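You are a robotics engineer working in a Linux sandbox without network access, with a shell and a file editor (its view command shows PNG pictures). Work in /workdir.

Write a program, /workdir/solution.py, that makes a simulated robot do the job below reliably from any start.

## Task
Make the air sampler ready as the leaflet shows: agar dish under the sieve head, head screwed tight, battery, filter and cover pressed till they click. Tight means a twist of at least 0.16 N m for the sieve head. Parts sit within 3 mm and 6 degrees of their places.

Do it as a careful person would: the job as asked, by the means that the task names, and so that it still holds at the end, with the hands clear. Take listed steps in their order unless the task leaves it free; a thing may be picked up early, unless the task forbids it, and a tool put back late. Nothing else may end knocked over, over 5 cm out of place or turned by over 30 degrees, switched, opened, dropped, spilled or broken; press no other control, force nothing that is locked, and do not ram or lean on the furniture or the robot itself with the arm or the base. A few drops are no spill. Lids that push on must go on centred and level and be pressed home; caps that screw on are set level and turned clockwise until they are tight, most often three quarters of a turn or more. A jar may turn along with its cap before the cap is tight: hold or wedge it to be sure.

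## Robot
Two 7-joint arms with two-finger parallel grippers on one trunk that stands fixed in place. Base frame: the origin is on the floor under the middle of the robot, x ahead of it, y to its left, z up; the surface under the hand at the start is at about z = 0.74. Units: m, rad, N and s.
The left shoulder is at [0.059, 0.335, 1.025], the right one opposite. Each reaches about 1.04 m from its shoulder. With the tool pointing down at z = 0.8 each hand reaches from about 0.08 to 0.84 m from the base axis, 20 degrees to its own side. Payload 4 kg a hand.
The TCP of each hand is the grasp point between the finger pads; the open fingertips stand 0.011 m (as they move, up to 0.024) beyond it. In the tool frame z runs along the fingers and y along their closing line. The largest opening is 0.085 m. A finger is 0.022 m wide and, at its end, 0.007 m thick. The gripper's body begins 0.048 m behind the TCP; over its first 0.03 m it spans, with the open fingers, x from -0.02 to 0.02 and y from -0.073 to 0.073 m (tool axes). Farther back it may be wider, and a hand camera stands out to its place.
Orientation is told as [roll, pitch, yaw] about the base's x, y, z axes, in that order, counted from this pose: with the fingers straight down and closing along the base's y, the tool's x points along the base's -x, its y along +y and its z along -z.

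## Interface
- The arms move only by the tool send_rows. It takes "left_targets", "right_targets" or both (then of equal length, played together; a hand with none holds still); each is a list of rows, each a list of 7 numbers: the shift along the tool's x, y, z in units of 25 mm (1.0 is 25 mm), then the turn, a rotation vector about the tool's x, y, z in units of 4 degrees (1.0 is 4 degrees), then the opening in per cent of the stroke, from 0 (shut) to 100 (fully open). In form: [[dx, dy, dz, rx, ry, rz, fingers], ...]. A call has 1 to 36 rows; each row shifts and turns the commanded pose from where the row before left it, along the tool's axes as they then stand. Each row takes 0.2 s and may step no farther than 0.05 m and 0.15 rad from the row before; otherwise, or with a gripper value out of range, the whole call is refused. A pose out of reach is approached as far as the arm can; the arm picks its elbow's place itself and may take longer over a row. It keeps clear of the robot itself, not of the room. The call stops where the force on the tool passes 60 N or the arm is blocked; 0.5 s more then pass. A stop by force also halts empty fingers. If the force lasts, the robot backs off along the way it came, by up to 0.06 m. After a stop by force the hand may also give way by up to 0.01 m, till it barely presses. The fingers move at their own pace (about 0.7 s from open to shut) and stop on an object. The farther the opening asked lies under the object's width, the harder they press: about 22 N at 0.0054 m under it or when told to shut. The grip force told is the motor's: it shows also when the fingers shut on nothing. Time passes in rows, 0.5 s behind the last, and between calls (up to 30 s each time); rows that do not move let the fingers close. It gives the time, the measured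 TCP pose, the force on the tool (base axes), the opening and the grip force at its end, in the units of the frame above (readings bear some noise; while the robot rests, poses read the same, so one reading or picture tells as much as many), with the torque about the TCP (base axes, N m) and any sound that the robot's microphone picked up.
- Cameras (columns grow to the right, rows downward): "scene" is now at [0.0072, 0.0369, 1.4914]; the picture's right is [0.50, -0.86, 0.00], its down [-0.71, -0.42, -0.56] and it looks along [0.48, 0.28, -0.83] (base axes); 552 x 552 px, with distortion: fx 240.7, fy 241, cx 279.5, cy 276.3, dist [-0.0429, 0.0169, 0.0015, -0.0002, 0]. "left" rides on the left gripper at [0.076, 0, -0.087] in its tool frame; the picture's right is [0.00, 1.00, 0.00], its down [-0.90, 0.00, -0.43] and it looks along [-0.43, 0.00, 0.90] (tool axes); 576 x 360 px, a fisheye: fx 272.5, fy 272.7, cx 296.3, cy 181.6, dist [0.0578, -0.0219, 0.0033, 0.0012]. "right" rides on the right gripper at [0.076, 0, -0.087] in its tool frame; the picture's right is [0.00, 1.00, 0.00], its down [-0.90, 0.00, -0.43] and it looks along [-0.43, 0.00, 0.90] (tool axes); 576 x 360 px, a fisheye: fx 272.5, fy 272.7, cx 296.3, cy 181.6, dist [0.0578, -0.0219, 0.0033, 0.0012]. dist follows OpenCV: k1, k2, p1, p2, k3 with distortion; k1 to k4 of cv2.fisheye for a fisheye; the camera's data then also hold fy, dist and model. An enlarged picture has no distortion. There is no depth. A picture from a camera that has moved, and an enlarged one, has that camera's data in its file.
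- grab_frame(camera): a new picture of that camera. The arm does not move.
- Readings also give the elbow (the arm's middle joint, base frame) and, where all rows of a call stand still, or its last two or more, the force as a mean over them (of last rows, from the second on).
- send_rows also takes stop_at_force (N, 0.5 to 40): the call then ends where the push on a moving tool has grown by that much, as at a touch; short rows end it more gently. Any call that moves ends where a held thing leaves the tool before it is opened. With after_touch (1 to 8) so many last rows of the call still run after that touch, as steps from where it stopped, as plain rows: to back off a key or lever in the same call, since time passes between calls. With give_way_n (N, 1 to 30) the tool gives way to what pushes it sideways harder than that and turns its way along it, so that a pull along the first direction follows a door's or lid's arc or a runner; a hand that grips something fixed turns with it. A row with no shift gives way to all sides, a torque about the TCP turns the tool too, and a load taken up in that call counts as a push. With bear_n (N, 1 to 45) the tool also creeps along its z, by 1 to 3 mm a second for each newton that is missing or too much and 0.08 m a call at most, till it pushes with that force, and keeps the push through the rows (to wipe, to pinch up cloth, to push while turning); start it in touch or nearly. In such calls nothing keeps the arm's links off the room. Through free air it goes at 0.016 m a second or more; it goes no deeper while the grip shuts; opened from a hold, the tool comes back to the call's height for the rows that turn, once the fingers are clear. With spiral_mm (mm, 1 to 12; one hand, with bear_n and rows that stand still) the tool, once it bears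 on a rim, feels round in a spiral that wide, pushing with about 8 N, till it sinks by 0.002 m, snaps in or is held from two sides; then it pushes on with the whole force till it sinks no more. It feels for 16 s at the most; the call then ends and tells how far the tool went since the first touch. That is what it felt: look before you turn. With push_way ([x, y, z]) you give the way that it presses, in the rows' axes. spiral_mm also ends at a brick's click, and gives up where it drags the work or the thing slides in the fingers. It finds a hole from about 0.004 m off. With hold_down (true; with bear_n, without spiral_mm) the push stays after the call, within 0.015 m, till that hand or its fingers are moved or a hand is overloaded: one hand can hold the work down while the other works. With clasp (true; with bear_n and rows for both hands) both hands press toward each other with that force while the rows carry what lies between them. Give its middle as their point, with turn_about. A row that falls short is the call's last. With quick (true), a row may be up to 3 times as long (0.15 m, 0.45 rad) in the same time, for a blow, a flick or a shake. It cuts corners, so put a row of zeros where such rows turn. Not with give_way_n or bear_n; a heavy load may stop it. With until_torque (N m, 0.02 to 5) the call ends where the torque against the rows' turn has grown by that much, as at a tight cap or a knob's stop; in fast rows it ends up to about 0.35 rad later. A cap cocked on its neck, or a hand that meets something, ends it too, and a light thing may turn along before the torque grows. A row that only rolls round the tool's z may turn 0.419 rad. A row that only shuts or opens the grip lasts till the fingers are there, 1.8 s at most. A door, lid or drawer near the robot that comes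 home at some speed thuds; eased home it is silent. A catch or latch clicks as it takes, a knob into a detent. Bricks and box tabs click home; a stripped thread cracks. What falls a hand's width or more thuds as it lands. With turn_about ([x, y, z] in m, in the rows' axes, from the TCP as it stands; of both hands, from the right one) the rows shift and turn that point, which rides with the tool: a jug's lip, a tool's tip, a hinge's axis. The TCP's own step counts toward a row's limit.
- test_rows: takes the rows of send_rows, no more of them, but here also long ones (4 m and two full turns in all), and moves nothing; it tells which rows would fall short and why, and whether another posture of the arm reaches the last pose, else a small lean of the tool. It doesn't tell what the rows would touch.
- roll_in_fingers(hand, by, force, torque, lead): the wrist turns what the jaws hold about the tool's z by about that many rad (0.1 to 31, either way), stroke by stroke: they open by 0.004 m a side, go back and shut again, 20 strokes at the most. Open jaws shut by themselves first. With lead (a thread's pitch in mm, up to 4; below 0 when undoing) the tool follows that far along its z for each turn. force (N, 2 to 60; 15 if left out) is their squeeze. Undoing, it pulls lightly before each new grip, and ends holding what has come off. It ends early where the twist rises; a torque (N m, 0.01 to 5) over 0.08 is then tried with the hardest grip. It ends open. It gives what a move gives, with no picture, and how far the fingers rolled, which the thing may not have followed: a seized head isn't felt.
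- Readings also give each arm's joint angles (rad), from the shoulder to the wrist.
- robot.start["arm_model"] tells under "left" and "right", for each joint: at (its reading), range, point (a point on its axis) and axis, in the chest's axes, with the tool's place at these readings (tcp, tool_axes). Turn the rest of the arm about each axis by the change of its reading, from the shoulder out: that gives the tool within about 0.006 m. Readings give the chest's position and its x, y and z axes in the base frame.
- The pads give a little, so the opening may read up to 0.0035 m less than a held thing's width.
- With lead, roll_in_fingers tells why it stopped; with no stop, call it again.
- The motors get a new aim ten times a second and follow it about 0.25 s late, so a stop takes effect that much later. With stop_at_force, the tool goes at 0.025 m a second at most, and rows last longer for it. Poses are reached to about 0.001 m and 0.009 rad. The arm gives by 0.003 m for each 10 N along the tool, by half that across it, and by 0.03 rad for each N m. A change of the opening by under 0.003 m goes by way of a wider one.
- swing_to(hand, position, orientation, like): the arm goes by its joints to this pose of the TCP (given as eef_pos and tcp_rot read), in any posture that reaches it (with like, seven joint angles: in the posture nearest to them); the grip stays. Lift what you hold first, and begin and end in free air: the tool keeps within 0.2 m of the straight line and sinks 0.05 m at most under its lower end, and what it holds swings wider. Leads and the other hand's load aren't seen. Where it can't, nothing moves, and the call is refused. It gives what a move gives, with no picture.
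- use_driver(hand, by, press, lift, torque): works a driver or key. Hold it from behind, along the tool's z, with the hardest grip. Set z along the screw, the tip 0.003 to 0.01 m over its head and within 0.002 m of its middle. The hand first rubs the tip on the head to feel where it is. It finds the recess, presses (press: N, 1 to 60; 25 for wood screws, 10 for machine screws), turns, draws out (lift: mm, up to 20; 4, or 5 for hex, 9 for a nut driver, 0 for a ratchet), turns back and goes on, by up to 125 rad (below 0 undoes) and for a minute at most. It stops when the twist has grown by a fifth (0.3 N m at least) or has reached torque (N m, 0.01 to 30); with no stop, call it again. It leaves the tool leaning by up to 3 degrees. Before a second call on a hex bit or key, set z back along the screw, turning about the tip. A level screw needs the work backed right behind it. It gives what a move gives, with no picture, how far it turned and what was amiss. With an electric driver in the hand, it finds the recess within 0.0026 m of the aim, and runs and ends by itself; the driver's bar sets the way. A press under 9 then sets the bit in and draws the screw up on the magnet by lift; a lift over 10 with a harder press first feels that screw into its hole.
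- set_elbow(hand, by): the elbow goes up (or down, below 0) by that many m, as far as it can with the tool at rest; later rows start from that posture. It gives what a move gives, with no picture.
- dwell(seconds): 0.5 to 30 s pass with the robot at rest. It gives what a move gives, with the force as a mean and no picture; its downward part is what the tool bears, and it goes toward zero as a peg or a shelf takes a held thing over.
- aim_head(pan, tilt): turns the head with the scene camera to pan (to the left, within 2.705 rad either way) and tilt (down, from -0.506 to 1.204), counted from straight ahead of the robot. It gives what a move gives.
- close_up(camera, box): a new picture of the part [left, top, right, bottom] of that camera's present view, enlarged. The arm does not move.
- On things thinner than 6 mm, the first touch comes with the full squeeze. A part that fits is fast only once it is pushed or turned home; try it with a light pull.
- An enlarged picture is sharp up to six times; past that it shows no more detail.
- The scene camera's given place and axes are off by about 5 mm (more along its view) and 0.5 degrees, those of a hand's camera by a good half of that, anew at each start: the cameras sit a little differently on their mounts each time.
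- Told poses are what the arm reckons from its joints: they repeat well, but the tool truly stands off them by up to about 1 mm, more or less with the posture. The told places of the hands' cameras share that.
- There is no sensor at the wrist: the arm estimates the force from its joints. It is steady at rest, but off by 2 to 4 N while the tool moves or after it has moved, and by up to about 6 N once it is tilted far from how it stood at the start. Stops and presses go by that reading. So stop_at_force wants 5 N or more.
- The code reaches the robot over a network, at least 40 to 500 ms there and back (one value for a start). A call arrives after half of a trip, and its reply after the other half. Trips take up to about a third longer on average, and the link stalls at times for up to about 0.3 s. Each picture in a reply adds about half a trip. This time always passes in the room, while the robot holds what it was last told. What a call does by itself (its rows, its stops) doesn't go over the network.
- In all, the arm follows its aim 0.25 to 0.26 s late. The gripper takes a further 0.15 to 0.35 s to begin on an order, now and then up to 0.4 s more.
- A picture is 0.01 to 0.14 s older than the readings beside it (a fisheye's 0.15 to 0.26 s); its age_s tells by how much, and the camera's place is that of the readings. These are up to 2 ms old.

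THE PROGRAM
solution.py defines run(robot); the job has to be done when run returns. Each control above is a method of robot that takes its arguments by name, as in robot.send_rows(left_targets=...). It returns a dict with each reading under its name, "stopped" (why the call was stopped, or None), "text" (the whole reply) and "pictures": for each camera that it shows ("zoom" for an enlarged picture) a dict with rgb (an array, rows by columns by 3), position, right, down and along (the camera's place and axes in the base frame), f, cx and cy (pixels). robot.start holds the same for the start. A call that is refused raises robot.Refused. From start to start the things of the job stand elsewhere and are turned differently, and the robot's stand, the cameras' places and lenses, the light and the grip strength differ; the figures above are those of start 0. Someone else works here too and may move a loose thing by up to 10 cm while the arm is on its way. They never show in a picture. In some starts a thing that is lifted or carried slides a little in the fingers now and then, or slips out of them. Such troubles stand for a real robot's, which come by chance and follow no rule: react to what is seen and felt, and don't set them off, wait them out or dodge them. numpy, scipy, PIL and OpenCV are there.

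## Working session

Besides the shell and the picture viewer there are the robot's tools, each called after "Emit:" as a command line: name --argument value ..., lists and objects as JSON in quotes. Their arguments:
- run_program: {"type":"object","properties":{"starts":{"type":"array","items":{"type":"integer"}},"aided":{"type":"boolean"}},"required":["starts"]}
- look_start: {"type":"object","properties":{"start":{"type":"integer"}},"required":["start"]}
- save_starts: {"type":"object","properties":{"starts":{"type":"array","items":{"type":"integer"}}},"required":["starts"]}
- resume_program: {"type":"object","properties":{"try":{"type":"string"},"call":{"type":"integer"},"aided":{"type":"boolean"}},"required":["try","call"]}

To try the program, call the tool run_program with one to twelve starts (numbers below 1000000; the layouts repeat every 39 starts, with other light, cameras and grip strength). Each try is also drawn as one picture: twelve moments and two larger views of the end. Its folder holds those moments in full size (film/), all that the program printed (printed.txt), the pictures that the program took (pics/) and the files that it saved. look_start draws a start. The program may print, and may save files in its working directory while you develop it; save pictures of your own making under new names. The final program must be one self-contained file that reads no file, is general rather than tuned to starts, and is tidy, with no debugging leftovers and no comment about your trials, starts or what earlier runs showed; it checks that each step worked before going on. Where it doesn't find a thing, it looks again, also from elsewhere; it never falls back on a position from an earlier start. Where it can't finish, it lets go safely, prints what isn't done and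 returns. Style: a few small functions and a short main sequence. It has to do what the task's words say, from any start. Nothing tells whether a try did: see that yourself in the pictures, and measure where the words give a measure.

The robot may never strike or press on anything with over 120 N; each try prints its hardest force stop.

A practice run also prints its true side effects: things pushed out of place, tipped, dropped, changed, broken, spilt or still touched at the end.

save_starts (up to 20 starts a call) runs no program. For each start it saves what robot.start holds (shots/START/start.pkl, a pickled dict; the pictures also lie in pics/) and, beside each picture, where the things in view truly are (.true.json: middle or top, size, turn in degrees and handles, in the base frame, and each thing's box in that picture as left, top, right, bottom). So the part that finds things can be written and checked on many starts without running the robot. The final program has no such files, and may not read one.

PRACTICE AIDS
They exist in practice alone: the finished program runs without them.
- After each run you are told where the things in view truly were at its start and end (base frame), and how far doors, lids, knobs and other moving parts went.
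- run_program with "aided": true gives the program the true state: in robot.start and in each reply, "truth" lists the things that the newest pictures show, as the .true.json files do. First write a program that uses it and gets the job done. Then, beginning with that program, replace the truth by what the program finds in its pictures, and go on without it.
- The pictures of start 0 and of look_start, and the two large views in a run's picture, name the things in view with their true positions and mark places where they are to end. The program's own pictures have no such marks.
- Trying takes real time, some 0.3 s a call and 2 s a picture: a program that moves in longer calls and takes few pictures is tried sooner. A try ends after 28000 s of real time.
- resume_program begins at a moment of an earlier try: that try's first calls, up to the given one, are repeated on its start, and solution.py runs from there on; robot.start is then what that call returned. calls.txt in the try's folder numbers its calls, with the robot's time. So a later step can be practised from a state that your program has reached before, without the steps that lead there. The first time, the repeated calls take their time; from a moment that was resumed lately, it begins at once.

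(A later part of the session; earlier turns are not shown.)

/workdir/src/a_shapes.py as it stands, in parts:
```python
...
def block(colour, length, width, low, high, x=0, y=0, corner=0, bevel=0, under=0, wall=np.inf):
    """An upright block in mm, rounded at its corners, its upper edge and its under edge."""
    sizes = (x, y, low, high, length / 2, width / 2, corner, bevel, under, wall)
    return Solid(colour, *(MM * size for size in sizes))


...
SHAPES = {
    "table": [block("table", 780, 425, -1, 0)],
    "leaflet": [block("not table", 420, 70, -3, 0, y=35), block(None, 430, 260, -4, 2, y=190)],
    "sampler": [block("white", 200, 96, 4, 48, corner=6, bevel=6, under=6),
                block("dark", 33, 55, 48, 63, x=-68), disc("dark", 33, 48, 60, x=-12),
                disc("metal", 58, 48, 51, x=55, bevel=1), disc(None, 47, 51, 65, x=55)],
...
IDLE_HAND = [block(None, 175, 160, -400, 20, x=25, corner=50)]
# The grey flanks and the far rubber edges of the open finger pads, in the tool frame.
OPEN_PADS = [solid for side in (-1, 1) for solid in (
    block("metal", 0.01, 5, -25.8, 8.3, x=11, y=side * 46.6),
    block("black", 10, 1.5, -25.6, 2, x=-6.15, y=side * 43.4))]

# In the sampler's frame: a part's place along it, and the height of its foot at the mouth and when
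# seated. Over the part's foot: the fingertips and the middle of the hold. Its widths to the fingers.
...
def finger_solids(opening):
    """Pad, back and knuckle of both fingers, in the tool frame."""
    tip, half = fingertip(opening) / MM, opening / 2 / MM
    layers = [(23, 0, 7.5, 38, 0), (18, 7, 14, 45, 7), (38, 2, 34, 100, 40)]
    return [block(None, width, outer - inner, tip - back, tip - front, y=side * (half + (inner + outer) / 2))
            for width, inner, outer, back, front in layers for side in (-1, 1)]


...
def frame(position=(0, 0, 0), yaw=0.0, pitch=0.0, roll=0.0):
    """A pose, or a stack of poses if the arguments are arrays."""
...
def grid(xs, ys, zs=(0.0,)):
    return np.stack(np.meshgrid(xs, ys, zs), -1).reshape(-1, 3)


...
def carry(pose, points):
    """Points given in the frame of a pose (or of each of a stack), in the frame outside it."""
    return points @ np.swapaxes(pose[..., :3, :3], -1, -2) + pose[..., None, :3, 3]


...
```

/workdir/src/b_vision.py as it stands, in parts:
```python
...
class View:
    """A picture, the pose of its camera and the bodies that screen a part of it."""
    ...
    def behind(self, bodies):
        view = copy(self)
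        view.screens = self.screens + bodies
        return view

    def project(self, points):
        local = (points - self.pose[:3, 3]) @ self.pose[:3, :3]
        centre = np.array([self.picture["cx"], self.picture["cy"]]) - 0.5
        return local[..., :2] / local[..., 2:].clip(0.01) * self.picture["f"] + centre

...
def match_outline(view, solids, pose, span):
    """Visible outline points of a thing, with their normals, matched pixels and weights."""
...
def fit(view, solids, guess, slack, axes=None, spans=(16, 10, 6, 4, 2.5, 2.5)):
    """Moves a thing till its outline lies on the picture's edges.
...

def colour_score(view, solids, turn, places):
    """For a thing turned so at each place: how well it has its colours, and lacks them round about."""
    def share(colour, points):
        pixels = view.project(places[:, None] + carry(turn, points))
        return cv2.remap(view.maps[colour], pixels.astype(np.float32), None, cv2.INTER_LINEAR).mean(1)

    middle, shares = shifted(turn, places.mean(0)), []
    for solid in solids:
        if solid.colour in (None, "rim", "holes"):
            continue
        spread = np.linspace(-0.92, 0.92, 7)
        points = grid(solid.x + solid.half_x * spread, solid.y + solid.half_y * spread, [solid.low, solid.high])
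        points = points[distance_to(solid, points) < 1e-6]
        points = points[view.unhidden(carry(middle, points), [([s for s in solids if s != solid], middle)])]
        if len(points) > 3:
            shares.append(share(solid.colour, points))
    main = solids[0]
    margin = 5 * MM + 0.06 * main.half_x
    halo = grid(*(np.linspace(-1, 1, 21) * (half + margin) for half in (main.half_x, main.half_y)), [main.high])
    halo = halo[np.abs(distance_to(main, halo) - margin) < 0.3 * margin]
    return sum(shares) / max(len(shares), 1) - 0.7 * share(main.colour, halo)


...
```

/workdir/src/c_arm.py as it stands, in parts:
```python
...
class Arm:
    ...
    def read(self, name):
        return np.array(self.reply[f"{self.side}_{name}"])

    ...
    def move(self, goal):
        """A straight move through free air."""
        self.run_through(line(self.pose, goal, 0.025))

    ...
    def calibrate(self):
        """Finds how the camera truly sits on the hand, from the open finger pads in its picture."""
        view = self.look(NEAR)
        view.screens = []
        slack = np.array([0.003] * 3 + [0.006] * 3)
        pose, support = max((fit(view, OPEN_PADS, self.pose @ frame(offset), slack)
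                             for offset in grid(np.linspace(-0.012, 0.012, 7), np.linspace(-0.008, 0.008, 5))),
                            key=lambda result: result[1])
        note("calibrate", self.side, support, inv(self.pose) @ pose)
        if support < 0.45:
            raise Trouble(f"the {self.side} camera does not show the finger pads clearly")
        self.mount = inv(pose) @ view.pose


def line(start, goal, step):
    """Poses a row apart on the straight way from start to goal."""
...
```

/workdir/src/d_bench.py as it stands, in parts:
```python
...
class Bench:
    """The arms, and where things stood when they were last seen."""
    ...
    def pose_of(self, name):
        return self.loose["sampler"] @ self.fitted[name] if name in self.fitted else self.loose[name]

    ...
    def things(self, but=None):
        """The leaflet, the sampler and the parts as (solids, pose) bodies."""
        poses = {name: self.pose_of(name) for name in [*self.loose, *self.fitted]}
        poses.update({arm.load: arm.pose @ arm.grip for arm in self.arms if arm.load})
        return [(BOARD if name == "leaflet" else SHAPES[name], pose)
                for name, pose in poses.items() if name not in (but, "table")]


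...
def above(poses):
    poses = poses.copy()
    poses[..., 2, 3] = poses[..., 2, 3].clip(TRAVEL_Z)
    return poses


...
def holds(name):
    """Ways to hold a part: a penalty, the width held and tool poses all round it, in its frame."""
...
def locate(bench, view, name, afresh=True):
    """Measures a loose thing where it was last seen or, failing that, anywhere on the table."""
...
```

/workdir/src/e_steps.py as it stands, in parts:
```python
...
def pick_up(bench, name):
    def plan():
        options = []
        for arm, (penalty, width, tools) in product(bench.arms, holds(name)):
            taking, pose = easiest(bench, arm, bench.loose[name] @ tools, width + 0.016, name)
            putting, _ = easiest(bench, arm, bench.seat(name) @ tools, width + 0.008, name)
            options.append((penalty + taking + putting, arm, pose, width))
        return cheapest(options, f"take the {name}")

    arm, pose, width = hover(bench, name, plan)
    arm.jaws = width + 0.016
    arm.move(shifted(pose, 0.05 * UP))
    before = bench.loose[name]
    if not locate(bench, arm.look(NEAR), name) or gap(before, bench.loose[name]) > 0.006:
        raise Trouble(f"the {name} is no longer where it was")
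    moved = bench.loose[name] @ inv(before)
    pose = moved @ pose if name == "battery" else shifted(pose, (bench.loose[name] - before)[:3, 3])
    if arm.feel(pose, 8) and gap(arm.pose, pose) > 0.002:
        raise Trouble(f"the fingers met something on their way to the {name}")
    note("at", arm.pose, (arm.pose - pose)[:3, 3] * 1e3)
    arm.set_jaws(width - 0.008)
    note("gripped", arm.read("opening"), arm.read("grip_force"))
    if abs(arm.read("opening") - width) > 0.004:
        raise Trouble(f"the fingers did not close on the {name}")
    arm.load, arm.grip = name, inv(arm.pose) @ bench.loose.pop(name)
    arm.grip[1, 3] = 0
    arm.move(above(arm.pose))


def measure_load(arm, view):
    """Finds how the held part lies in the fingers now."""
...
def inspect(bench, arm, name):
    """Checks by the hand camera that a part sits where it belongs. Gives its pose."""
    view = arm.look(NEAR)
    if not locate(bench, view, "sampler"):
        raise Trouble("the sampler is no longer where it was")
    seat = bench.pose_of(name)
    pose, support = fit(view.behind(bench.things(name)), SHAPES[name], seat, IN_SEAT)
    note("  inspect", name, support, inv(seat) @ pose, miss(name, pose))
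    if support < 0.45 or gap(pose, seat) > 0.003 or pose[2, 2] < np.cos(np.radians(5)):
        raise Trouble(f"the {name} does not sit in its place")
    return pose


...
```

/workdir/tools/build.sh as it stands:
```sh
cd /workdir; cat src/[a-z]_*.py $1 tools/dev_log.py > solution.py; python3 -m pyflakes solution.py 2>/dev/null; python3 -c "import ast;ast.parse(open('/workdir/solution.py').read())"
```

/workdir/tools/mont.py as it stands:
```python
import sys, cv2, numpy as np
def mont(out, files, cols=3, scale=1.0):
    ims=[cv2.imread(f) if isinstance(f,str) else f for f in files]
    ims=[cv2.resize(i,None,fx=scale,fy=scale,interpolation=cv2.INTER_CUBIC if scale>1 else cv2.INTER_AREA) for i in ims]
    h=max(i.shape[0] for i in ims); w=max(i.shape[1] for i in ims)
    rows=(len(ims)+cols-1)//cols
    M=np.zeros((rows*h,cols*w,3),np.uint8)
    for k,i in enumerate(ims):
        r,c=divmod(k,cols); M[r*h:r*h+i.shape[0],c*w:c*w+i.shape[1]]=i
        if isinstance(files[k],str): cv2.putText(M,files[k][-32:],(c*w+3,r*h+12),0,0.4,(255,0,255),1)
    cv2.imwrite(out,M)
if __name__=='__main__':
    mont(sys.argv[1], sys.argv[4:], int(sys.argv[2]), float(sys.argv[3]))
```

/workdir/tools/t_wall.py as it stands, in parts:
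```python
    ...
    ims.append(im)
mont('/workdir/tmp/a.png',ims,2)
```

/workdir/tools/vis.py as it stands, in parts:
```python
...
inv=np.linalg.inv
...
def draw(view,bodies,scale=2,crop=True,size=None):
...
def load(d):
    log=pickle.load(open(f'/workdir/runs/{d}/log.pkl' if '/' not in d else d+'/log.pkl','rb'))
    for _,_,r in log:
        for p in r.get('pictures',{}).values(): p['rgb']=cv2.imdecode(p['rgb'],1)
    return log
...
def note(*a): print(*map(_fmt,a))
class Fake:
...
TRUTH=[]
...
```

```bash
cd /workdir/tools && cat >> vis.py <<'E'
def restore(log,k):
    """bench and view as they were at close_up call k"""
    name,args,r=log[k]; st=r['state']; b=Bench(Fake(log[0][2])); b.loose=dict(st['loose']); b.fitted=dict(st['fitted']); TRUTH[:]=r.get('truth',[])
    for a,d in zip(b.arms,st['arms']): a.__dict__.update(d)
    if args['camera']=='scene': return b,None,View(r['pictures']['zoom'])
    a=b.arms[args['camera']=='right']
    return b,a,View(r['pictures']['zoom'],a.pose@a.mount,[(finger_solids(a.read('opening')),a.pose)])
def overlay(b,v,scale=1.3):
    im=cv2.resize(v.picture['rgb'][...,::-1],None,fx=scale,fy=scale,interpolation=cv2.INTER_CUBIC)
    P={n:b.pose_of(n) for n in [*b.loose,*b.fitted] if n!='table'}; P.update({a.load:a.pose@a.grip for a in b.arms if a.load})
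    for n,pose in P.items():
        pts,nn,found,merit=match_outline(v.behind(b.things(n)),SHAPES[n],pose,2.5); px=v.project(carry(pose,pts)); e=((px-found)*nn).sum(1)
        for p,m,k in zip(px,merit,e):
            cv2.circle(im,tuple(np.round(((p+.5)*scale-.5)*8).astype(int)),7,(0,255,0) if m>.1 and abs(k)<1.2 else (0,200,255) if m>.1 else (0,0,255),-1,cv2.LINE_AA,3)
    return im
E
cat > show.py <<'E'
from vis import *
# show.py cols scale run:call ...
ims=[]; logs={}
for spec in sys.argv[3:]:
    d,ks=spec.split(':'); d=d.replace('_','_start')
    log=logs.setdefault(d,None) or load(d); logs[d]=log
    for k in map(int,ks.split(',')):
        b,a,v=restore(log,k); print('--',d,k)
        if a and a.load:
            try: measure_load(a,v)
            except Trouble as e: print(e)
        for n in list(b.loose):
            if n!='table' and v.holds(v.project(b.loose[n][:3,3])) or n=='sampler': locate(b,v,n,False)
        im=overlay(b,v,float(sys.argv[2])); cv2.putText(im,f'{d}:{k}',(3,14),0,.5,(255,0,255),1); ims.append(im)
mont('/workdir/tmp/a.png',ims,int(sys.argv[1]))
E
python3 show.py 2 1.2 009_0:16 009_4:13,15,17; grep -e calib -e table ../runs/009_start*/printed.txt
```

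```text
-- 009_start0 16
  local sampler 0 <443.2 315.3 740.1 | -65.8 0.0 0.0> MISS [1.2 0.3 0.6] tilt 0
  local battery 0.613 <495.0 627.0 740.2 | 163.8 0.0 -0.0> MISS [-0.  -0.   0.5] tilt 0
  local filter 0 <335.9 549.0 740.0 | -0.1 -0.0 -0.0> MISS [0.8 1.  0.5] tilt 0
-- 009_start4 13
  local leaflet 0.862 <801.8 -27.9 740.0 | -134.7 0.0 68.0> 
  local sampler 0.455 <616.9 -5.6 740.1 | 111.9 0.0 0.0> MISS [-0.1 -3.5  0.6] tilt 0
  local battery 0.944 <714.3 98.9 740.0 | 138.6 0.0 0.0> MISS [ 3.3 -0.1  0.4] tilt 0
  local filter 0.696 <766.1 76.0 740.0 | -0.0 -0.0 0.0> MISS [ 3.1 -1.   0.5] tilt 0
  local head 0.222 <566.7 -158.3 739.9 | -0.0 -0.0 -0.0> MISS [2.7 7.7 0. ] tilt 0
-- 009_start4 15
  local leaflet 0.865 <795.1 -24.5 740.0 | -134.6 0.0 68.0> 
  local sampler 0.506 <615.0 -1.3 740.1 | 111.8 0.0 -0.0> MISS [-2.1  0.7  0.6] tilt 0
  local battery 0.716 <708.9 101.3 740.0 | 137.9 0.0 0.0> MISS [-2.1  2.3  0.4] tilt 0
  local filter 1 <761.3 78.8 740.0 | -0.0 -0.0 -0.0> MISS [-1.7  1.8  0.5] tilt 0
-- 009_start4 17
  local sampler 0.275 <618.3 0.4 740.0 | 115.3 -0.0 -0.0> MISS [1.3 2.4 0.5] tilt 0
  local battery 0.544 <708.0 100.8 740.0 | 138.2 0.0 0.0> MISS [-3.   1.8  0.4] tilt 0
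  local filter 0.289 <761.2 78.1 740.0 | 6.2 -0.0 0.0> MISS [-1.8  1.1  0.5] tilt 0
../runs/009_start0/printed.txt:[0 0] table 0.6613 0.5928 <472.3 366.7 740.0 | -89.9 0.0 0.0>
../runs/009_start0/printed.txt:[4 9] calibrate left 0.581 <0.1 -1.9 -1.1 | 0.0 0.1 -0.1>
../runs/009_start0/printed.txt:[8 22] calibrate right 0.677 <-0.7 -2.4 1.0 | 0.0 -0.1 0.2>
../runs/009_start0/printed.txt:[10 22] plan look at the table 0.1755 left <369.1 519.6 980.0 | -45.0 0.0 0.0>
../runs/009_start4/printed.txt:[0 0] table 0.6869 0.7085 <697.1 -27.9 740.0 | -135.5 0.0 -0.0>
../runs/009_start4/printed.txt:[4 10] calibrate left 0.5394 <-0.8 1.6 1.1 | 0.0 -0.0 0.0>
../runs/009_start4/printed.txt:[8 22] calibrate right 0.6596 <-2.5 1.4 -1.2 | -0.1 -0.1 0.1>
../runs/009_start4/printed.txt:[10 22] plan look at the table 0.9914 left <661.0 58.5 980.0 | 15.0 0.0 0.0>
```

View /workdir/tmp/a.png

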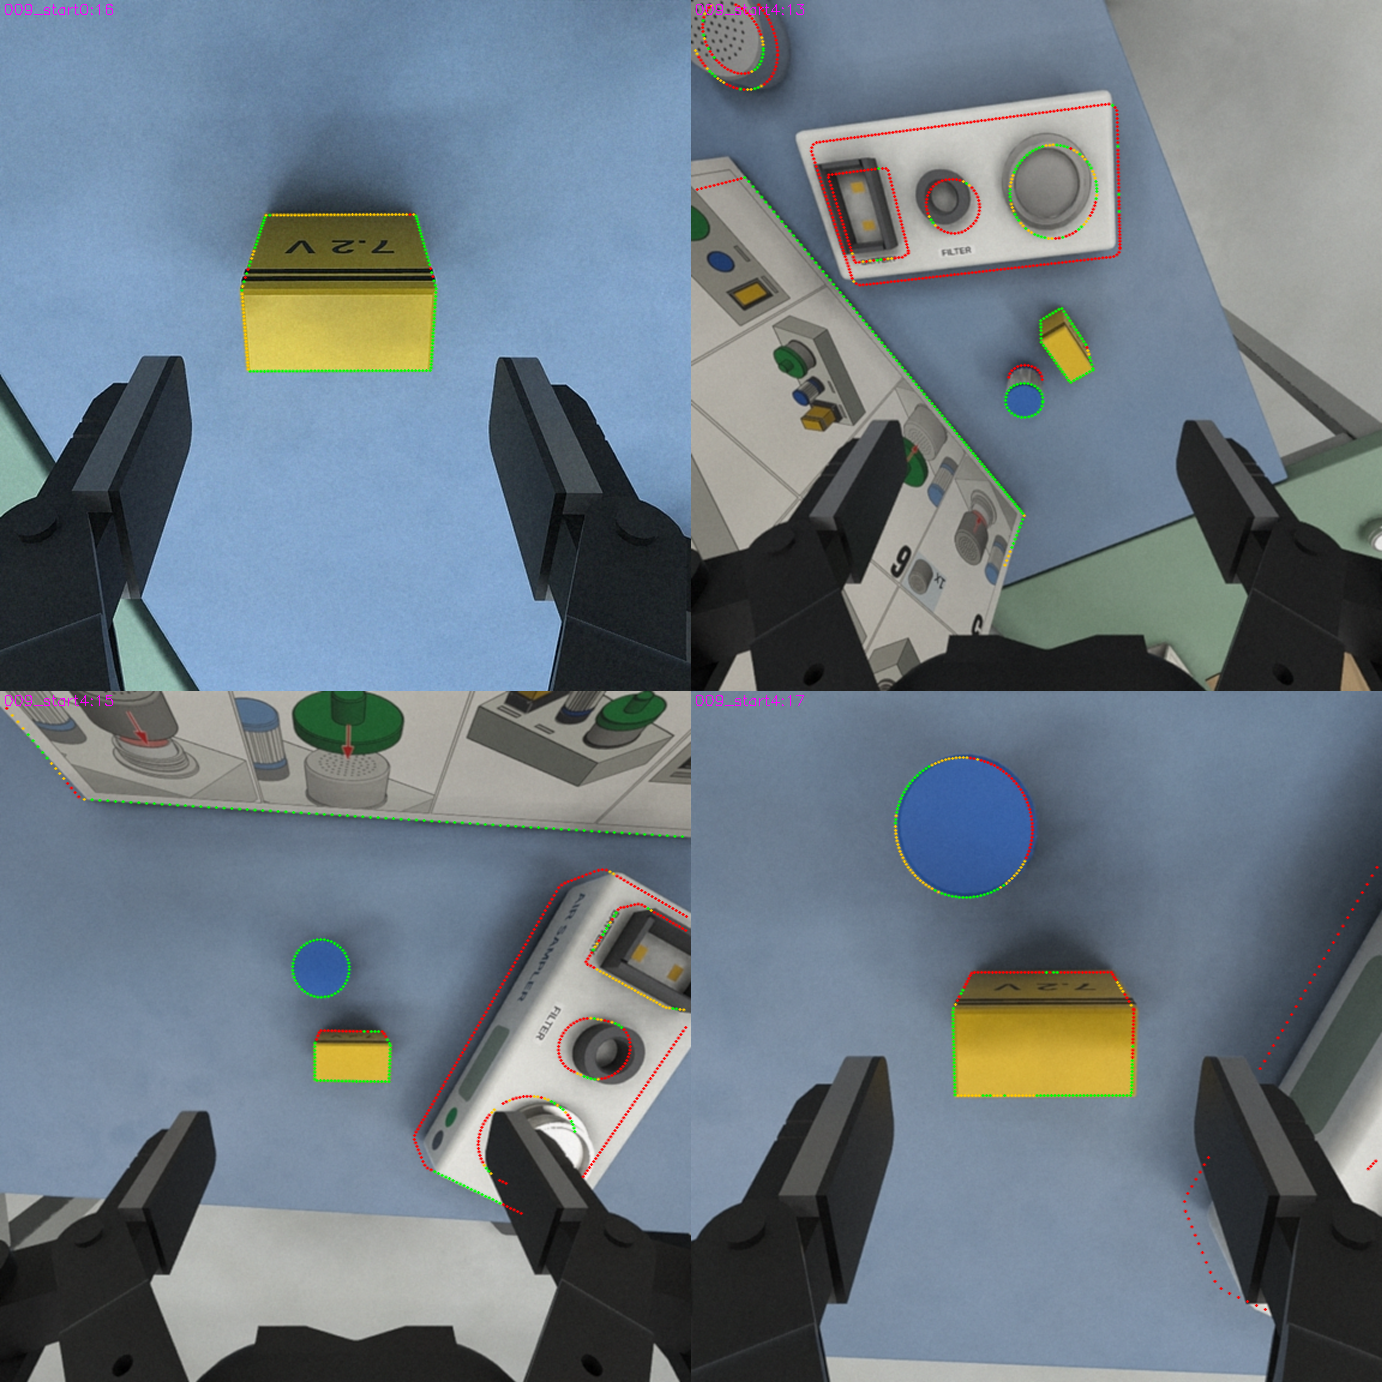

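```bash
cd /workdir/tools && cat > t_cal.py <<'E'
from vis import *
ims=[]
slack = np.array([0.003] * 3 + [0.006] * 3)
for d,k in (('009_start0',4),('009_start4',4),('008_start8',9)):
    log=load(d); b,a,v=restore(log,k); v.screens=[]
    P,s=max((fit(v,OPEN_PADS,a.pose@frame(o),slack) for o in grid(np.linspace(-0.012, 0.012, 7), np.linspace(-0.008, 0.008, 5))),key=lambda r:r[1])
    R=[fit(v,OPEN_PADS,P@frame((0,0,z)),slack,spans=(6,4,2.5,2.5)) for z in np.arange(-.009,.01,.0015)]
    print(d,[(round(float((inv(a.pose)@p)[2,3]*1e3),1),round(float(s),2)) for p,s in R])
    P,s=max(R,key=lambda r:r[1]); note(inv(a.pose)@P,s)
    v.picture['rgb']=(255*(v.picture['rgb']/255)**.6).astype(np.uint8)
    im=draw(v,[(OPEN_PADS,P)],2.5,False); ims+=[im[550:1350,:420],im[550:1350,-420:]][:2 if len(ims)<2 else 1]
mont('/workdir/tmp/a.png',ims,4)
E
python3 t_cal.py
```

```text
009_start0 [(-9.1, 0.55), (-8.0, 0.56), (-6.5, 0.55), (-4.9, 0.57), (-2.2, 0.65), (-2.2, 0.65), (-2.2, 0.65), (0.6, 0.57), (2.1, 0.56), (4.2, 0.56), (4.5, 0.57), (7.6, 0.55), (7.6, 0.54)]
<0.1 -1.8 -2.2 | 0.1 0.1 -0.1> 0.654
009_start4 [(-7.0, 0.58), (-5.3, 0.6), (-3.9, 0.65), (-3.8, 0.65), (-3.0, 0.61), (-0.2, 0.56), (1.4, 0.54), (3.1, 0.52), (5.5, 0.53), (5.9, 0.51), (5.9, 0.51), (5.9, 0.51), (10.0, 0.39)]
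<-0.9 1.6 -3.9 | 0.0 -0.0 0.1> 0.651
008_start8 [(-6.9, 0.64), (-4.4, 0.56), (-3.1, 0.54), (-1.4, 0.52), (0.4, 0.5), (2.7, 0.5), (2.7, 0.5), (2.8, 0.5), (2.8, 0.5), (6.4, 0.39), (8.3, 0.35), (10.2, 0.32), (11.5, 0.31)]
<2.3 -1.4 -6.9 | -0.1 -0.0 -0.0> 0.635
```

View /workdir/tmp/a.png

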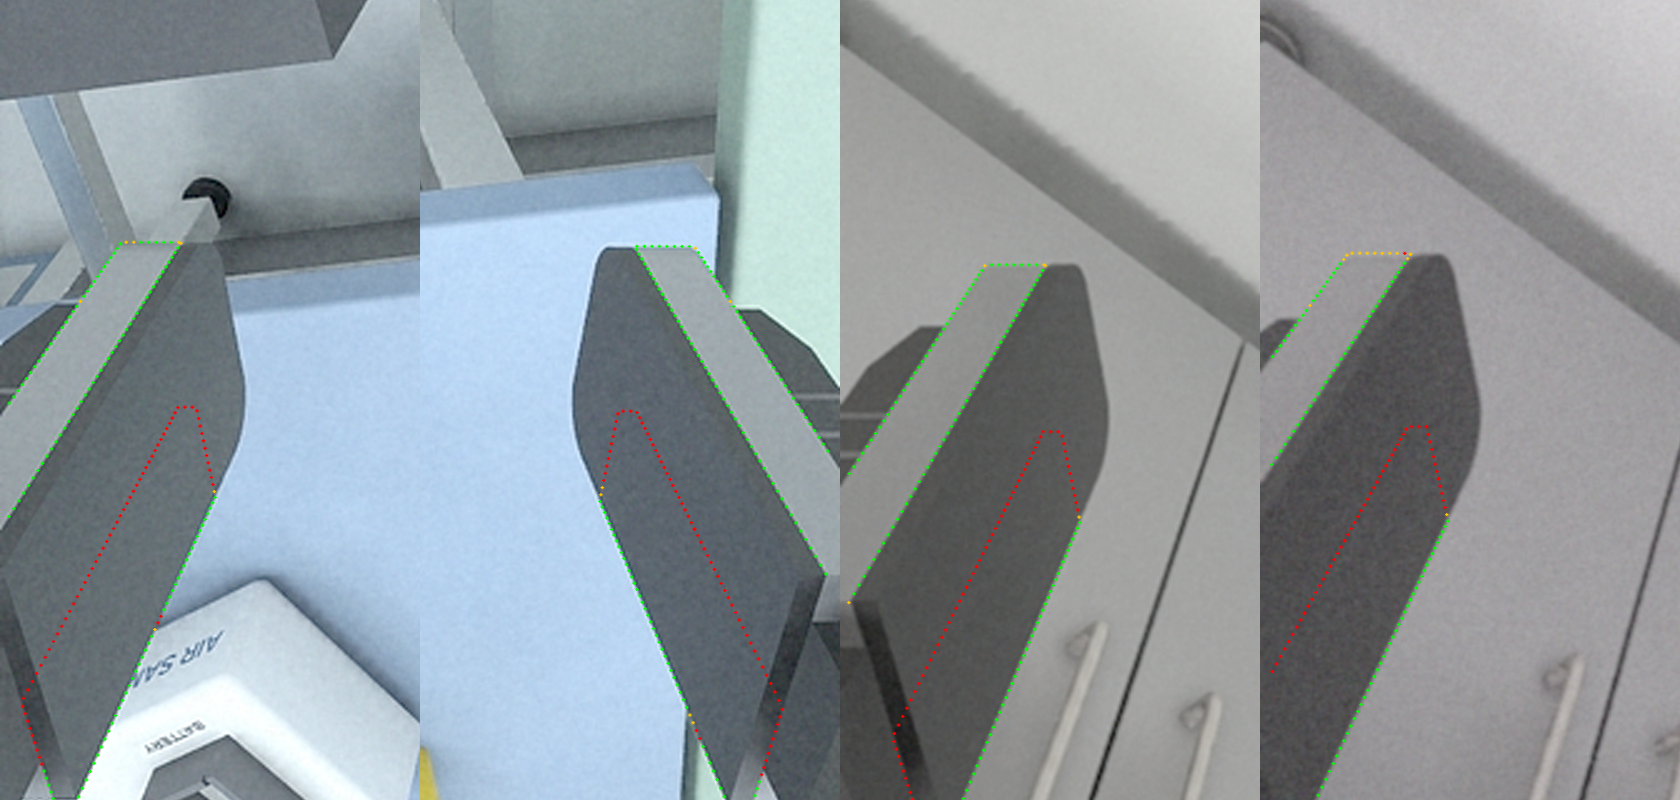

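```bash
cd /workdir/tools && cat > t_cal.py <<'E'
from vis import *
slack = np.array([0.003] * 3 + [0.006] * 3)
D=[]
for d,k in [('009_start0',4),('009_start4',4)]+[(f'008_start{s}',k) for s in (1,6,8,9,10,11) for k in (9,10)]:
    log=load(d); b,a,v=restore(log,k); v.screens=[]
    P,s=max((fit(v,OPEN_PADS,a.pose@frame(o),slack) for o in grid(np.linspace(-0.008, 0.008, 5), np.linspace(-0.004, 0.004, 3))),key=lambda r:r[1])
    P,s=max([fit(v,OPEN_PADS,P@frame((0,0,z)),slack,spans=(6,4,2.5,2.5)) for z in np.arange(-.009,.01,.0015)],key=lambda r:r[1])
    D.append((v,P,a.pose))
S=frame(roll=np.pi/2)
def pads(zf,r,w=22.3): return [s for lo,hi,a,b in ((44.1,49.1,42.65,44.1),(-49.1,-44.1,-44.1,-42.65)) for s in (block('metal',.01,34.1,lo,hi,x=11,y=-8.75),block('black',w,44,a,b,y=zf-22,corner=r))]
for r in (3,4,5,6):
  row=[]
  for zf in (10.6,10.9,11.2,11.5,11.8,12.1):
    t=0
    for v,P,_ in D:
        pts,n,f,m=match_outline(v,pads(zf,r),P@S,2.5); e=((v.project(carry(P@S,pts))-f)*n).sum(1); t+=np.sum((m>.1)*np.exp(-e**2))
    row.append(t/len(D))
  print(r,np.array(row))
pickle.dump([(v.picture,v.pose,P,T) for v,P,T in D],open('cal.pkl','wb'))
E
python3 t_cal.py
```

```text
3 [353.07 355.5  361.69 373.01 379.51 368.25]
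4 [352.29 357.17 363.94 376.73 383.27 371.78]
5 [340.66 345.82 359.   379.16 388.47 377.59]
6 [332.88 335.94 344.27 362.16 381.7  384.9 ]
```

```bash
cd /workdir && python3 - <<'E'
s=open('src/a_shapes.py').read()
a=s.index('# The grey flanks'); b=s.index('# In the sampler')
s=s[:a]+'''# The grey flanks and the rubber faces of the open finger pads, in a frame along the closing line.
ACROSS = np.array([[1.0, 0, 0, 0], [0, 0, -1, 0], [0, 1, 0, 0], [0, 0, 0, 1]])
OPEN_PADS = [solid for side in (-1, 1) for solid in (
    block("metal", 0.01, 34.1, side * 46.6 - 2.5, side * 46.6 + 2.5, x=11, y=-8.75),
    block("black", 22.3, 44, side * 43.4 - 0.75, side * 43.4 + 0.75, y=-10.2, corner=5))]

'''+s[b:]
open('src/a_shapes.py','w').write(s)
s=open('src/c_arm.py').read()
a=s.index('        pose, support = max((fit(view, OPEN_PADS'); b=s.index('        if support < 0.45')
s=s[:a]+'''        pose, offsets = self.pose @ ACROSS, np.linspace(-0.009, 0.009, 7)
        for tries in (grid(offsets, [0], offsets[1::2]), grid([0], offsets), grid([0], offsets / 3)):
            pose, support = best_fit(view, OPEN_PADS, pose @ frame(tries), slack)
        pose = pose @ inv(ACROSS)
        note("calibrate", self.side, support, inv(self.pose) @ pose)
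'''+s[b:]
open('src/c_arm.py','w').write(s)
s=open('src/b_vision.py').read()
s=s.replace('''def colour_score(''','''def best_fit(view, solids, guesses, slack, axes=None):
    return max((fit(view, solids, guess, slack, axes) for guess in guesses), key=lambda result: result[1])


def colour_score(''')
open('src/b_vision.py','w').write(s)
s=open('src/e_steps.py').read()
s=s.replace('''    arm.grip[1, 3] = 0
    arm.move(above(arm.pose))
''','''    arm.grip[1, 3] = 0
    arm.move(above(arm.pose))
    return arm
''')
open('src/e_steps.py','w').write(s)
E
cd tools; cat > t_cal2.py <<'E'
from vis import *
import time
for d,k in [('009_start0',4),('009_start4',4)]+[(f'008_start{s}',k) for s in (1,6,8,9,10,11,13,19,4,14) for k in (9,10)]:
    log=load(d); b,a,v=restore(log,k); a.look=lambda _:v; t=time.time(); a.calibrate()
    if d[:3]=='009':
        m=a.mount
        for j,(n,kk,r) in enumerate(log):
            if n=='close_up' and kk['camera']=='left' and j>10:
                r['state']['arms'][0]['mount']=m; b,a,v=restore(log,j)
                for n in('sampler','battery'): locate(b,v,n,False)
print(time.time()-t)
E
python3 t_cal2.py
```

```text
calibrate left 0.879 <0.0 -1.8 -2.2 | 0.1 0.1 -0.1>
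  local sampler 0.918 <442.1 316.4 740.0 | -65.9 0.0 0.0> MISS [0.1 1.3 0.5] tilt 0
  local battery 0.397 <499.4 639.2 740.0 | 163.6 0.0 -0.0> MISS [ 4.4 12.2  0.4] tilt 0
  local sampler 1 <444.1 316.5 740.0 | -65.9 0.0 0.0> MISS [2.1 1.5 0.5] tilt 0
  local battery 0.933 <495.4 626.6 740.0 | 164.0 0.0 -0.0> MISS [ 0.4 -0.4  0.4] tilt 0
  local sampler 0 <443.2 315.3 740.1 | -65.8 0.0 0.0> MISS [1.2 0.3 0.6] tilt 0
  local battery 0.978 <495.7 627.0 740.2 | 163.9 0.0 -0.0> MISS [0.7 0.  0.5] tilt 0
calibrate left 0.963 <-0.9 1.7 -4.0 | 0.1 -0.1 0.1>
  local sampler 1 <616.4 -3.4 740.1 | 111.8 0.0 0.0> MISS [-0.6 -1.4  0.6] tilt 0
  local battery 0.891 <711.5 97.9 740.0 | 138.4 0.0 -0.0> MISS [ 0.5 -1.1  0.4] tilt 0
  local sampler 0.808 <617.3 -0.4 739.9 | 111.9 -0.0 0.0> MISS [0.3 1.6 0.4] tilt 0
  local battery 0.735 <711.1 99.4 740.0 | 137.9 -0.0 -0.0> MISS [0.1 0.4 0.4] tilt 0
  local sampler 0.892 <618.1 -1.9 740.0 | 112.1 -0.0 -0.0> MISS [1.1 0.1 0.5] tilt 0
  local battery 0.61 <710.9 99.0 739.9 | 138.2 -0.0 -0.0> MISS [-0.1  0.   0.3] tilt 0
calibrate left 0.941 <0.0 1.8 -3.2 | -0.0 -0.3 0.2>
calibrate right 0.899 <5.7 1.2 1.2 | 0.0 -0.1 0.3>
calibrate left 0.931 <2.7 0.9 -2.4 | -0.1 0.2 -0.0>
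calibrate right 0.959 <0.7 4.7 -5.1 | -0.3 -0.2 0.1>
calibrate left 0.953 <2.2 -1.4 -7.1 | -0.1 -0.1 -0.1>
calibrate right 0.757 <1.1 -3.5 3.0 | -0.1 0.2 0.2>
calibrate left 0.807 <-3.0 -0.8 3.6 | -0.0 0.1 -0.1>
calibrate right 0.908 <1.9 -1.4 -0.4 | -0.1 0.1 -0.1>
calibrate left 0.833 <-4.8 -2.3 3.3 | 0.1 -0.1 -0.2>
calibrate right 0.83 <0.4 -1.1 3.8 | 0.0 0.0 -0.3>
calibrate left 0.93 <1.8 -3.5 -4.9 | -0.2 -0.1 0.3>
calibrate right 0.923 <-3.2 2.9 -1.6 | -0.1 0.0 -0.1>
calibrate left 0.877 <-1.6 0.3 0.3 | 0.1 -0.2 -0.0>
calibrate right 0.853 <2.5 -0.9 4.8 | 0.2 0.1 -0.0>
calibrate left 0.932 <2.1 1.0 -5.5 | -0.2 -0.2 0.1>
calibrate right 0.857 <-0.1 -1.3 1.4 | 0.1 -0.0 -0.0>
calibrate left 0.963 <-0.9 1.6 -4.0 | 0.1 -0.1 0.1>
calibrate right 0.715 <-2.5 1.4 -1.1 | -0.2 -0.2 0.2>
calibrate left 0.94 <-1.8 -0.1 -2.0 | 0.1 -0.1 0.2>
calibrate right 0.878 <1.1 -2.5 1.8 | 0.0 -0.2 0.1>
1.4799110889434814
```

```bash
cd /workdir && sed -i 's/if support < 0.45:\n            raise Trouble(f"the {self.side} camera/X/' src/c_arm.py && sed -i 's/        if support < 0.45:/        if support < 0.6:/' src/c_arm.py && sh tools/build.sh
```

```text
(no output)
```

Emit:
run_program --starts '[0,4]' --aided true

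```text
start 0: the program crashed; ended at 126 s after 70 calls; force stops 0; side effects: sampler dish is still touched; picture: runs/010_start0/film.png
truly, at the start (base frame, m): air sampler middle [0.442, 0.315, 0.772], turned -66.0 degrees; agar dish middle [0.307, 0.207, 0.747], turned 32.0 degrees; battery pack middle [0.495, 0.627, 0.765], turned -16.0 degrees; exhaust filter middle [0.335, 0.548, 0.764], turned 86.0 degrees; sieve head middle [0.306, 0.315, 0.756], turned 169.0 degrees; dust cover middle [0.405, 0.125, 0.753], turned 119.0 degrees; leaflet middle [0.616, 0.342, 0.887], turned -90.0 degrees
truly, at the end (base frame, m): air sampler middle [0.442, 0.315, 0.772], turned -66.0 degrees; agar dish middle [0.466, 0.265, 0.819], turned 27.0 degrees; battery pack middle [0.414, 0.377, 0.813], turned -66.0 degrees; exhaust filter middle [0.437, 0.326, 0.814], turned 82.0 degrees; sieve head middle [0.306, 0.315, 0.756], turned 169.0 degrees; dust cover middle [0.405, 0.125, 0.753], turned 119.0 degrees; leaflet middle [0.616, 0.342, 0.887], turned -90.0 degrees
-0.0 0.1> MISS [ 0.2 -0.9  0.6] tilt 0
[59 108]   local dish 0.9873 <307.7 207.0 740.0 | 0.2 0.0 0.0> MISS [0.7 0.  0.5] tilt 0
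[59 108]   local head 0.7619 <306.2 314.7 739.9 | 0.1 -0.0 0.0> MISS [ 0.2 -0.3  0. ] tilt 0
[59 108]   local cover 1 <405.0 125.6 740.0 | -0.3 -0.0 0.0> MISS [-0.   0.6  0.5] tilt 0
[59 108] plan take the dish 1.504 left <309.4 205.0 771.8 | 130.2 -8.0 0.0> 0.038
[61 111]   local dish 0.9942 <307.3 206.9 739.9 | -1.6 -0.0 -0.0> MISS [ 0.3 -0.1  0.4] tilt 0
[62 114] at <309.2 204.9 771.5 | 130.1 -8.0 0.3> [ 0.19  0.02 -0.18]
[63 116] gripped 0.0375 21.8
[64 118] plan put the dish in 0.9547 left <466.3 261.5 832.3 | 125.9 -7.9 -0.1>
[64 118] travel left 0 1.2 [ 0.41 -0.17  0.91 -0.78 -0.14 -0.  ]
[66 120]   local leaflet 0.9022 <555.8 354.9 740.0 | -90.3 -0.0 68.0> 
[66 120]   local sampler 0.8087 <442.4 314.7 740.1 | -65.8 -0.0 0.1> MISS [ 0.3 -0.3  0.6] tilt 0
[66 120]   local head 0.7193 <306.6 314.7 739.9 | 0.1 -0.0 0.0> MISS [ 0.6 -0.3  0. ] tilt 0
[66 120]   local cover 0.8571 <404.3 125.9 740.0 | 0.3 0.0 -0.0> MISS [-0.7  0.9  0.5] tilt 0
[66 120] plan put the dish in 0.9376 left <466.6 262.1 832.2 | 126.0 -7.9 -0.1>
[67 120]   load 0.9087 <464.2 265.2 871.6 | -5.7 0.2 0.1> MISS [ 0.2  1.2 -0.9] tilt 0 slid <-0.2 0.1 0.4 | -0.1 -0.1 0.1>
[67 120] plan put the dish in 0.8719 left <466.8 262.0 832.6 | 126.0 -7.8 0.1>
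[68 122] plan put the dish in 0.8711 left <466.8 262.0 832.6 | 126.0 -7.8 0.1>
[70 126]   load 0.9087 <466.4 264.4 811.4 | -5.8 -0.6 0.1> MISS [ 0.3 -0.7 -0.1] tilt 1 slid <-0.0 -0.0 0.1 | -0.0 -0.0 0.0>
[70 126]   local sampler 0.5868 <442.5 314.8 740.2 | -65.8 -0.1 0.1> MISS [ 0.4 -0.2  0.7] tilt 0
[70 126] cpu 12.87
Traceback (most recent call last):
  File "solution.py", line 1026, in run
    try: _run(_spy)
         ~~~~^^^^^^
  File "solution.py", line 964, in run
    put_in(bench, name)
    ~~~~~~^^^^^^^^^^^^^
  File "solution.py", line 883, in put_in
    insert(bench, next((arm for arm in bench.arms if arm.load), None) or pick_up(bench, name))
    ~~~~~~^^^^^^^^^^^^^^^^^^^^^^^^^^^^^^^^^^^^^^^^^^^^^^^^^^^^^^^^^^^^^^^^^^^^^^^^^^^^^^^^^^^^
  File "solution.py", line 846, in insert
    raise Trouble("the sampler is no longer where it was")
<run_path>.Trouble: the sampler is no longer where it was

start 4: the program crashed; ended at 63 s after 32 calls; force stops 0; side effects: none; picture: runs/010_start4/film.png
truly, at the start (base frame, m): air sampler middle [0.617, -0.002, 0.772], turned 112.0 degrees; agar dish middle [0.553, -0.269, 0.747], turned 81.0 degrees; battery pack middle [0.711, 0.099, 0.765], turned 138.0 degrees; exhaust filter middle [0.763, 0.077, 0.764], turned -80.0 degrees; sieve head middle [0.564, -0.166, 0.756], turned 31.0 degrees; dust cover middle [0.425, -0.172, 0.753], turned -14.0 degrees
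truly, at the end (base frame, m): air sampler middle [0.617, -0.002, 0.772], turned 112.0 degrees; agar dish middle [0.553, -0.269, 0.747], turned 81.0 degrees; battery pack middle [0.642, -0.066, 0.818], turned 112.0 degrees; exhaust filter middle [0.763, 0.077, 0.764], turned -80.0 degrees; sieve head middle [0.564, -0.166, 0.756], turned 31.0 degrees; dust cover middle [0.425, -0.172, 0.753], turned -14.0 degrees; leaflet middle [0.831, -0.073, 0.887], turned -135.0 degrees
 filter 0.8571 <762.0 76.6 740.0 | 0.4 -0.0 0.0> MISS [-1.  -0.4  0.5] tilt 0
[22 51]   local dish 0.9884 <554.0 -267.5 739.9 | -0.2 -0.0 0.0> MISS [1.  1.5 0.5] tilt 0
[22 51]   local head 0.812 <565.7 -165.1 739.9 | 0.1 -0.0 0.0> MISS [1.7 0.9 0.1] tilt 0
[22 51]   local cover 1 <426.6 -170.6 739.9 | -0.1 0.0 0.0> MISS [1.6 1.4 0.4] tilt 0
[22 51] plan put the battery in 0.5363 left <642.1 -63.5 832.8 | 112.4 15.0 -0.1>
[23 51]   load 0.915 <642.3 -65.9 858.0 | 112.0 0.4 -0.3> MISS [ 0.1  0.2 -1.7] tilt 0 slid <-0.4 0.1 1.4 | -0.3 0.6 0.1>
[23 51] plan put the battery in 0.3565 left <642.2 -63.4 834.2 | 112.1 14.4 -0.1>
[24 52] plan put the battery in 0.3567 left <642.2 -63.4 834.2 | 112.1 14.4 -0.1>
[26 55]   load 0.8543 <641.6 -64.0 808.3 | 112.1 -0.0 0.1> MISS [-0.3  1.  -1.3] tilt 1 slid <-0.1 0.0 0.0 | -0.0 0.2 0.0>
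[26 55]   local sampler 0.7086 <616.5 -2.7 739.7 | 111.9 0.0 0.0> MISS [-0.5 -0.7  0.2] tilt 0
[26 55] plan put the battery in 0.3461 left <641.5 -64.8 834.1 | 111.9 14.2 -0.1>
[26 55] correction [  0.19  -1.78 -20.56]
[27 56] correction [  0.29   0.82 -18.56]
[28 59]    .. send_rows {'stop_at_force': 6} stopped in row 11 (left hand): the force on the tool changed by as much as was asked; the commanded pose now l None [0.4, 1.3, 0.5] [-0.8, -1.5, 1.2]
[28 59] down 0.05266 [-0.01 -0.68 -4.66] [0.4 1.3 0.5]
[29 60] pressed 0.05126 [-3.3  4.   9.4]
[32 63]   local sampler 0.5082 <616.0 -2.4 739.4 | 111.9 0.0 0.0> MISS [-1.  -0.4 -0.1] tilt 0
[32 63]   search sampler 0 0 None  [0.8  0.45 0.62 0.18 0.6  0.16 0.59 0.16 0.56 0.16]
[32 63] cpu 8.165
Traceback (most recent call last):
  File "solution.py", line 1026, in run
    try: _run(_spy)
         ~~~~^^^^^^
  File "solution.py", line 964, in run
    put_in(bench, name)
    ~~~~~~^^^^^^^^^^^^^
  File "solution.py", line 883, in put_in
    insert(bench, next((arm for arm in bench.arms if arm.load), None) or pick_up(bench, name))
    ~~~~~~^^^^^^^^^^^^^^^^^^^^^^^^^^^^^^^^^^^^^^^^^^^^^^^^^^^^^^^^^^^^^^^^^^^^^^^^^^^^^^^^^^^^
  File "solution.py", line 865, in insert
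    inspect(bench, arm, name)
    ~~~~~~~^^^^^^^^^^^^^^^^^^
  File "solution.py", line 872, in inspect
    raise Trouble("the sampler is no longer where it was")
<run_path>.Trouble: the sampler is no longer where it was
```

```bash
cd /workdir/tools; grep -v -e search -e 'local [lhcdbf]' -e plan -e travel ../runs/010_start0/printed.txt | sed -n 6,42p | cut -c1-200; python3 show.py 2 1.3 010_0:70,55 010_4:26,32 2>&1 | tail -12
```

```text
[14 36]   local sampler 1 <443.3 316.8 740.0 | -65.9 -0.0 0.0> MISS [1.3 1.8 0.5] tilt 0
[17 42] at <495.8 627.3 783.8 | 164.3 0.2 -0.3> [0.11 0.44 0.58]
[18 44] gripped 0.044 21.6
[21 49]   local sampler 0.9305 <442.7 315.1 740.0 | -65.8 -0.0 0.0> MISS [0.7 0.1 0.5] tilt 0
[22 49]   load 0.972 <414.9 379.0 861.0 | 114.1 0.2 -0.3> MISS [-0.3 -0.  -0.6] tilt 0 slid <-0.3 0.2 0.4 | -0.3 0.3 0.1>
[25 54]   load 0.924 <414.7 376.3 808.0 | 114.3 0.3 0.3> MISS [-0.3 -0.5 -0.7] tilt 0 slid <-0.0 0.0 0.0 | -0.0 0.1 0.0>
[25 54]   local sampler 0.9754 <442.7 314.8 739.9 | -65.8 -0.0 0.0> MISS [ 0.7 -0.2  0.4] tilt 0
[25 54] correction [ -0.     0.17 -20.13]
[26 56] correction [ -0.2   -0.33 -18.03]
[27 58]    .. send_rows {'stop_at_force': 6} stopped in row 8 (left hand): the force on the tool changed by as much as was asked; the commanded pose now li None [-0.5, -0.7, -0.4] [1.3, -0.3, -1.9]
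[27 58] down 0.05614 [ 0.2  -0.23 -8.13] [-0.5 -0.7 -0.4]
[28 60]    .. send_rows {'stop_at_force': 14} stopped in row 7 (left hand): the force on the tool changed by as much as was asked; the commanded pose now li None [0.3, 0.0, -3.4] [1.7, -0.7, -1.8]
[28 60] pressed 0.05044 [ 0.3  0.  -3.4]
[31 64]   local sampler 0.9107 <442.9 314.8 740.0 | -65.7 -0.0 0.0> MISS [ 0.8 -0.2  0.5] tilt 0
[31 64]   inspect battery 0.9474 <0.1 -0.0 2.5 | 0.1 -0.1 0.0> MISS [ 0.9 -0.3 -0.2] tilt 0
[33 66]   local sampler 0.8987 <442.8 315.0 740.0 | -65.9 -0.0 0.0> MISS [0.8 0.1 0.5] tilt 0
[35 71]    .. send_rows {'stop_at_force': 32} None snap [-5.8, 0.6, 30.1] [2.3, 0.8, -1.7]
[35 71] top press [-0.38  0.46 -0.31] [-5.8  0.6 30.1]
[38 75]   local sampler 0.9158 <442.9 314.9 740.0 | -65.8 -0.0 0.0> MISS [ 0.9 -0.1  0.5] tilt 0
[38 75]   inspect battery 0.9833 <0.1 0.1 0.2 | 0.1 0.1 0.1> MISS [ 1.1 -0.1  0.5] tilt 0
[38 75] ===== filter
[40 77]   local sampler 0 <442.9 314.9 740.0 | -65.8 -0.0 0.0> MISS [ 0.9 -0.1  0.5] tilt 0
[43 84] at <335.7 549.0 786.5 | 110.2 0.0 -0.1> [0.07 0.86 0.89]
[44 86] gripped 0.0316 21.5
[47 90]   local sampler 0.9421 <443.0 315.2 740.0 | -65.9 -0.0 0.0> MISS [1.  0.2 0.5] tilt 0
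[48 90]   load 0.7663 <438.0 326.4 857.0 | -5.9 0.1 0.0> MISS [ 1.1 -0.6 -1.5] tilt 0 slid <-0.5 0.1 0.9 | 0.0 -0.0 -0.1>
[51 96]   load 0.5452 <438.4 326.4 805.9 | -5.8 -0.4 0.1> MISS [ 0.2  0.4 -1.6] tilt 0 slid <-0.1 -0.0 0.2 | 0.0 0.0 0.0>
[51 96]   local sampler 0.9203 <442.8 314.7 740.1 | -65.9 -0.0 0.1> MISS [ 0.8 -0.3  0.6] tilt 0
[51 96] correction [ -0.23  -0.72 -16.78]
[52 98] correction [  0.07  -0.02 -13.48]
[53 100] down 0.04888 [-0.33 -0.32  0.12] [ 0.  -0.6  4.8]
[54 102]    .. send_rows {'stop_at_force': 14} None snap [-2.7, 0.9, 15.2] [1.5, 0.3, -0.9]
[54 102] pressed 0.04768 [-2.7  0.9 15.2]
[57 105]   local sampler 0.943 <442.8 314.9 740.1 | -65.9 -0.0 0.1> MISS [ 0.8 -0.1  0.6] tilt 0
[57 105]   inspect filter 0.6993 <-0.0 0.0 -0.5 | -0.0 -0.1 0.0> MISS [ 0.8 -0.1 -1. ] tilt 0
[57 105] ===== dish
[59 108]   local sampler 0.83 <442.3 314.1 740.1 | -65.9 -0.0 0.1> MISS [ 0.2 -0.9  0.6] tilt 0
-- 010_start0 70
  load 0.909 <466.4 264.4 811.4 | -5.8 -0.6 0.1> MISS [ 0.3 -0.7 -0.1] tilt 1 slid <-0.0 -0.0 0.1 | -0.0 -0.0 0.0>
  local sampler 0.587 <442.5 314.8 740.2 | -65.8 -0.1 0.1> MISS [ 0.4 -0.2  0.7] tilt 0
  local head 0 <306.6 314.7 739.9 | 0.1 -0.0 0.0> MISS [ 0.6 -0.3  0. ] tilt 0
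Traceback (most recent call last):
  File "/workdir/tools/show.py", line 8, in <module>
    b,a,v=restore(log,k); print('--',d,k)
          ~~~~~~~^^^^^^^
  File "/workdir/tools/vis.py", line 50, in restore
    name,args,r=log[k]; st=r['state']; b=Bench(Fake(log[0][2])); b.loose=dict(st['loose']); b.fitted=dict(st['fitted']); TRUTH[:]=r.get('truth',[])
                           ~^^^^^^^^^
KeyError: 'state'
```

```bash
cd /workdir/tools && python3 show.py 2 1.3 010_0:70,51 010_4:26,32 >/dev/null; python3 - <<'E'
from vis import *
log=load('010_start0')
for k in (26,27,28,29,35,53,54):
    n,a,r=log[k]; print(k,len(a['left_targets']),np.array(a['left_targets'][0]),r['time'],r['left_eef_pos'],r['left_force'],r['stopped'],{x:y for x,y in r.items() if not x.startswith(('left_','right_','chest','head','truth','pic','time','stopped'))})
E
```

```text
26 1 [-0.01 -0.    0.09  0.09 -0.08  0.02 42.35] 55.7 [0.4151, 0.3769, 0.85] [-0.2, -0.1, 0.4] None {"left joints allow a turn about the tool's z of": [2.967, -5.585]}
27 11 [ 0.    0.    0.07 -0.    0.01  0.   42.35] 58.0 [0.4147, 0.3768, 0.8401] [-0.5, -0.7, -0.4] stopped in row 8 (left hand): the force on the tool changed by as much as was asked; the commanded pose now lies on the row's line, as far along as the tool got {"left joints allow a turn about the tool's z of": [2.967, -5.585]}
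28 7 [ 0.    0.    0.08 -0.    0.    0.   42.35] 60.2 [0.4148, 0.3766, 0.8344] [0.3, 0.0, -3.4] stopped in row 7 (left hand): the force on the tool changed by as much as was asked; the commanded pose now lies on the row's line, as far along as the tool got {"left joints allow a turn about the tool's z of": [2.967, -5.585]}
29 1 [ 0.    0.    0.    0.   -0.    0.   61.18] 62.5 [0.4148, 0.3766, 0.8344] [-0.6, 0.0, 1.9] None {"left joints allow a turn about the tool's z of": [2.967, -5.585]}
35 11 [ 0.    0.    0.2   0.   -0.01 -0.01  0.  ] 71.4 [0.4146, 0.3776, 0.8629] [-5.8, 0.6, 30.1] None {"left joints allow a turn about the tool's z of": [2.967, -5.585], 'heard': 'snap'}
53 8 [ 0.   -0.    0.08  0.01 -0.   -0.   28.24] 100.4 [0.4381, 0.3261, 0.8368] [0.0, -0.6, 4.8] None {"left joints allow a turn about the tool's z of": [2.967, -5.411]}
54 3 [-0.    0.    0.07 -0.   -0.    0.   28.24] 101.8 [0.4378, 0.3262, 0.8356] [-2.7, 0.9, 15.2] None {"left joints allow a turn about the tool's z of": [2.967, -5.411], 'heard': 'snap'}
```

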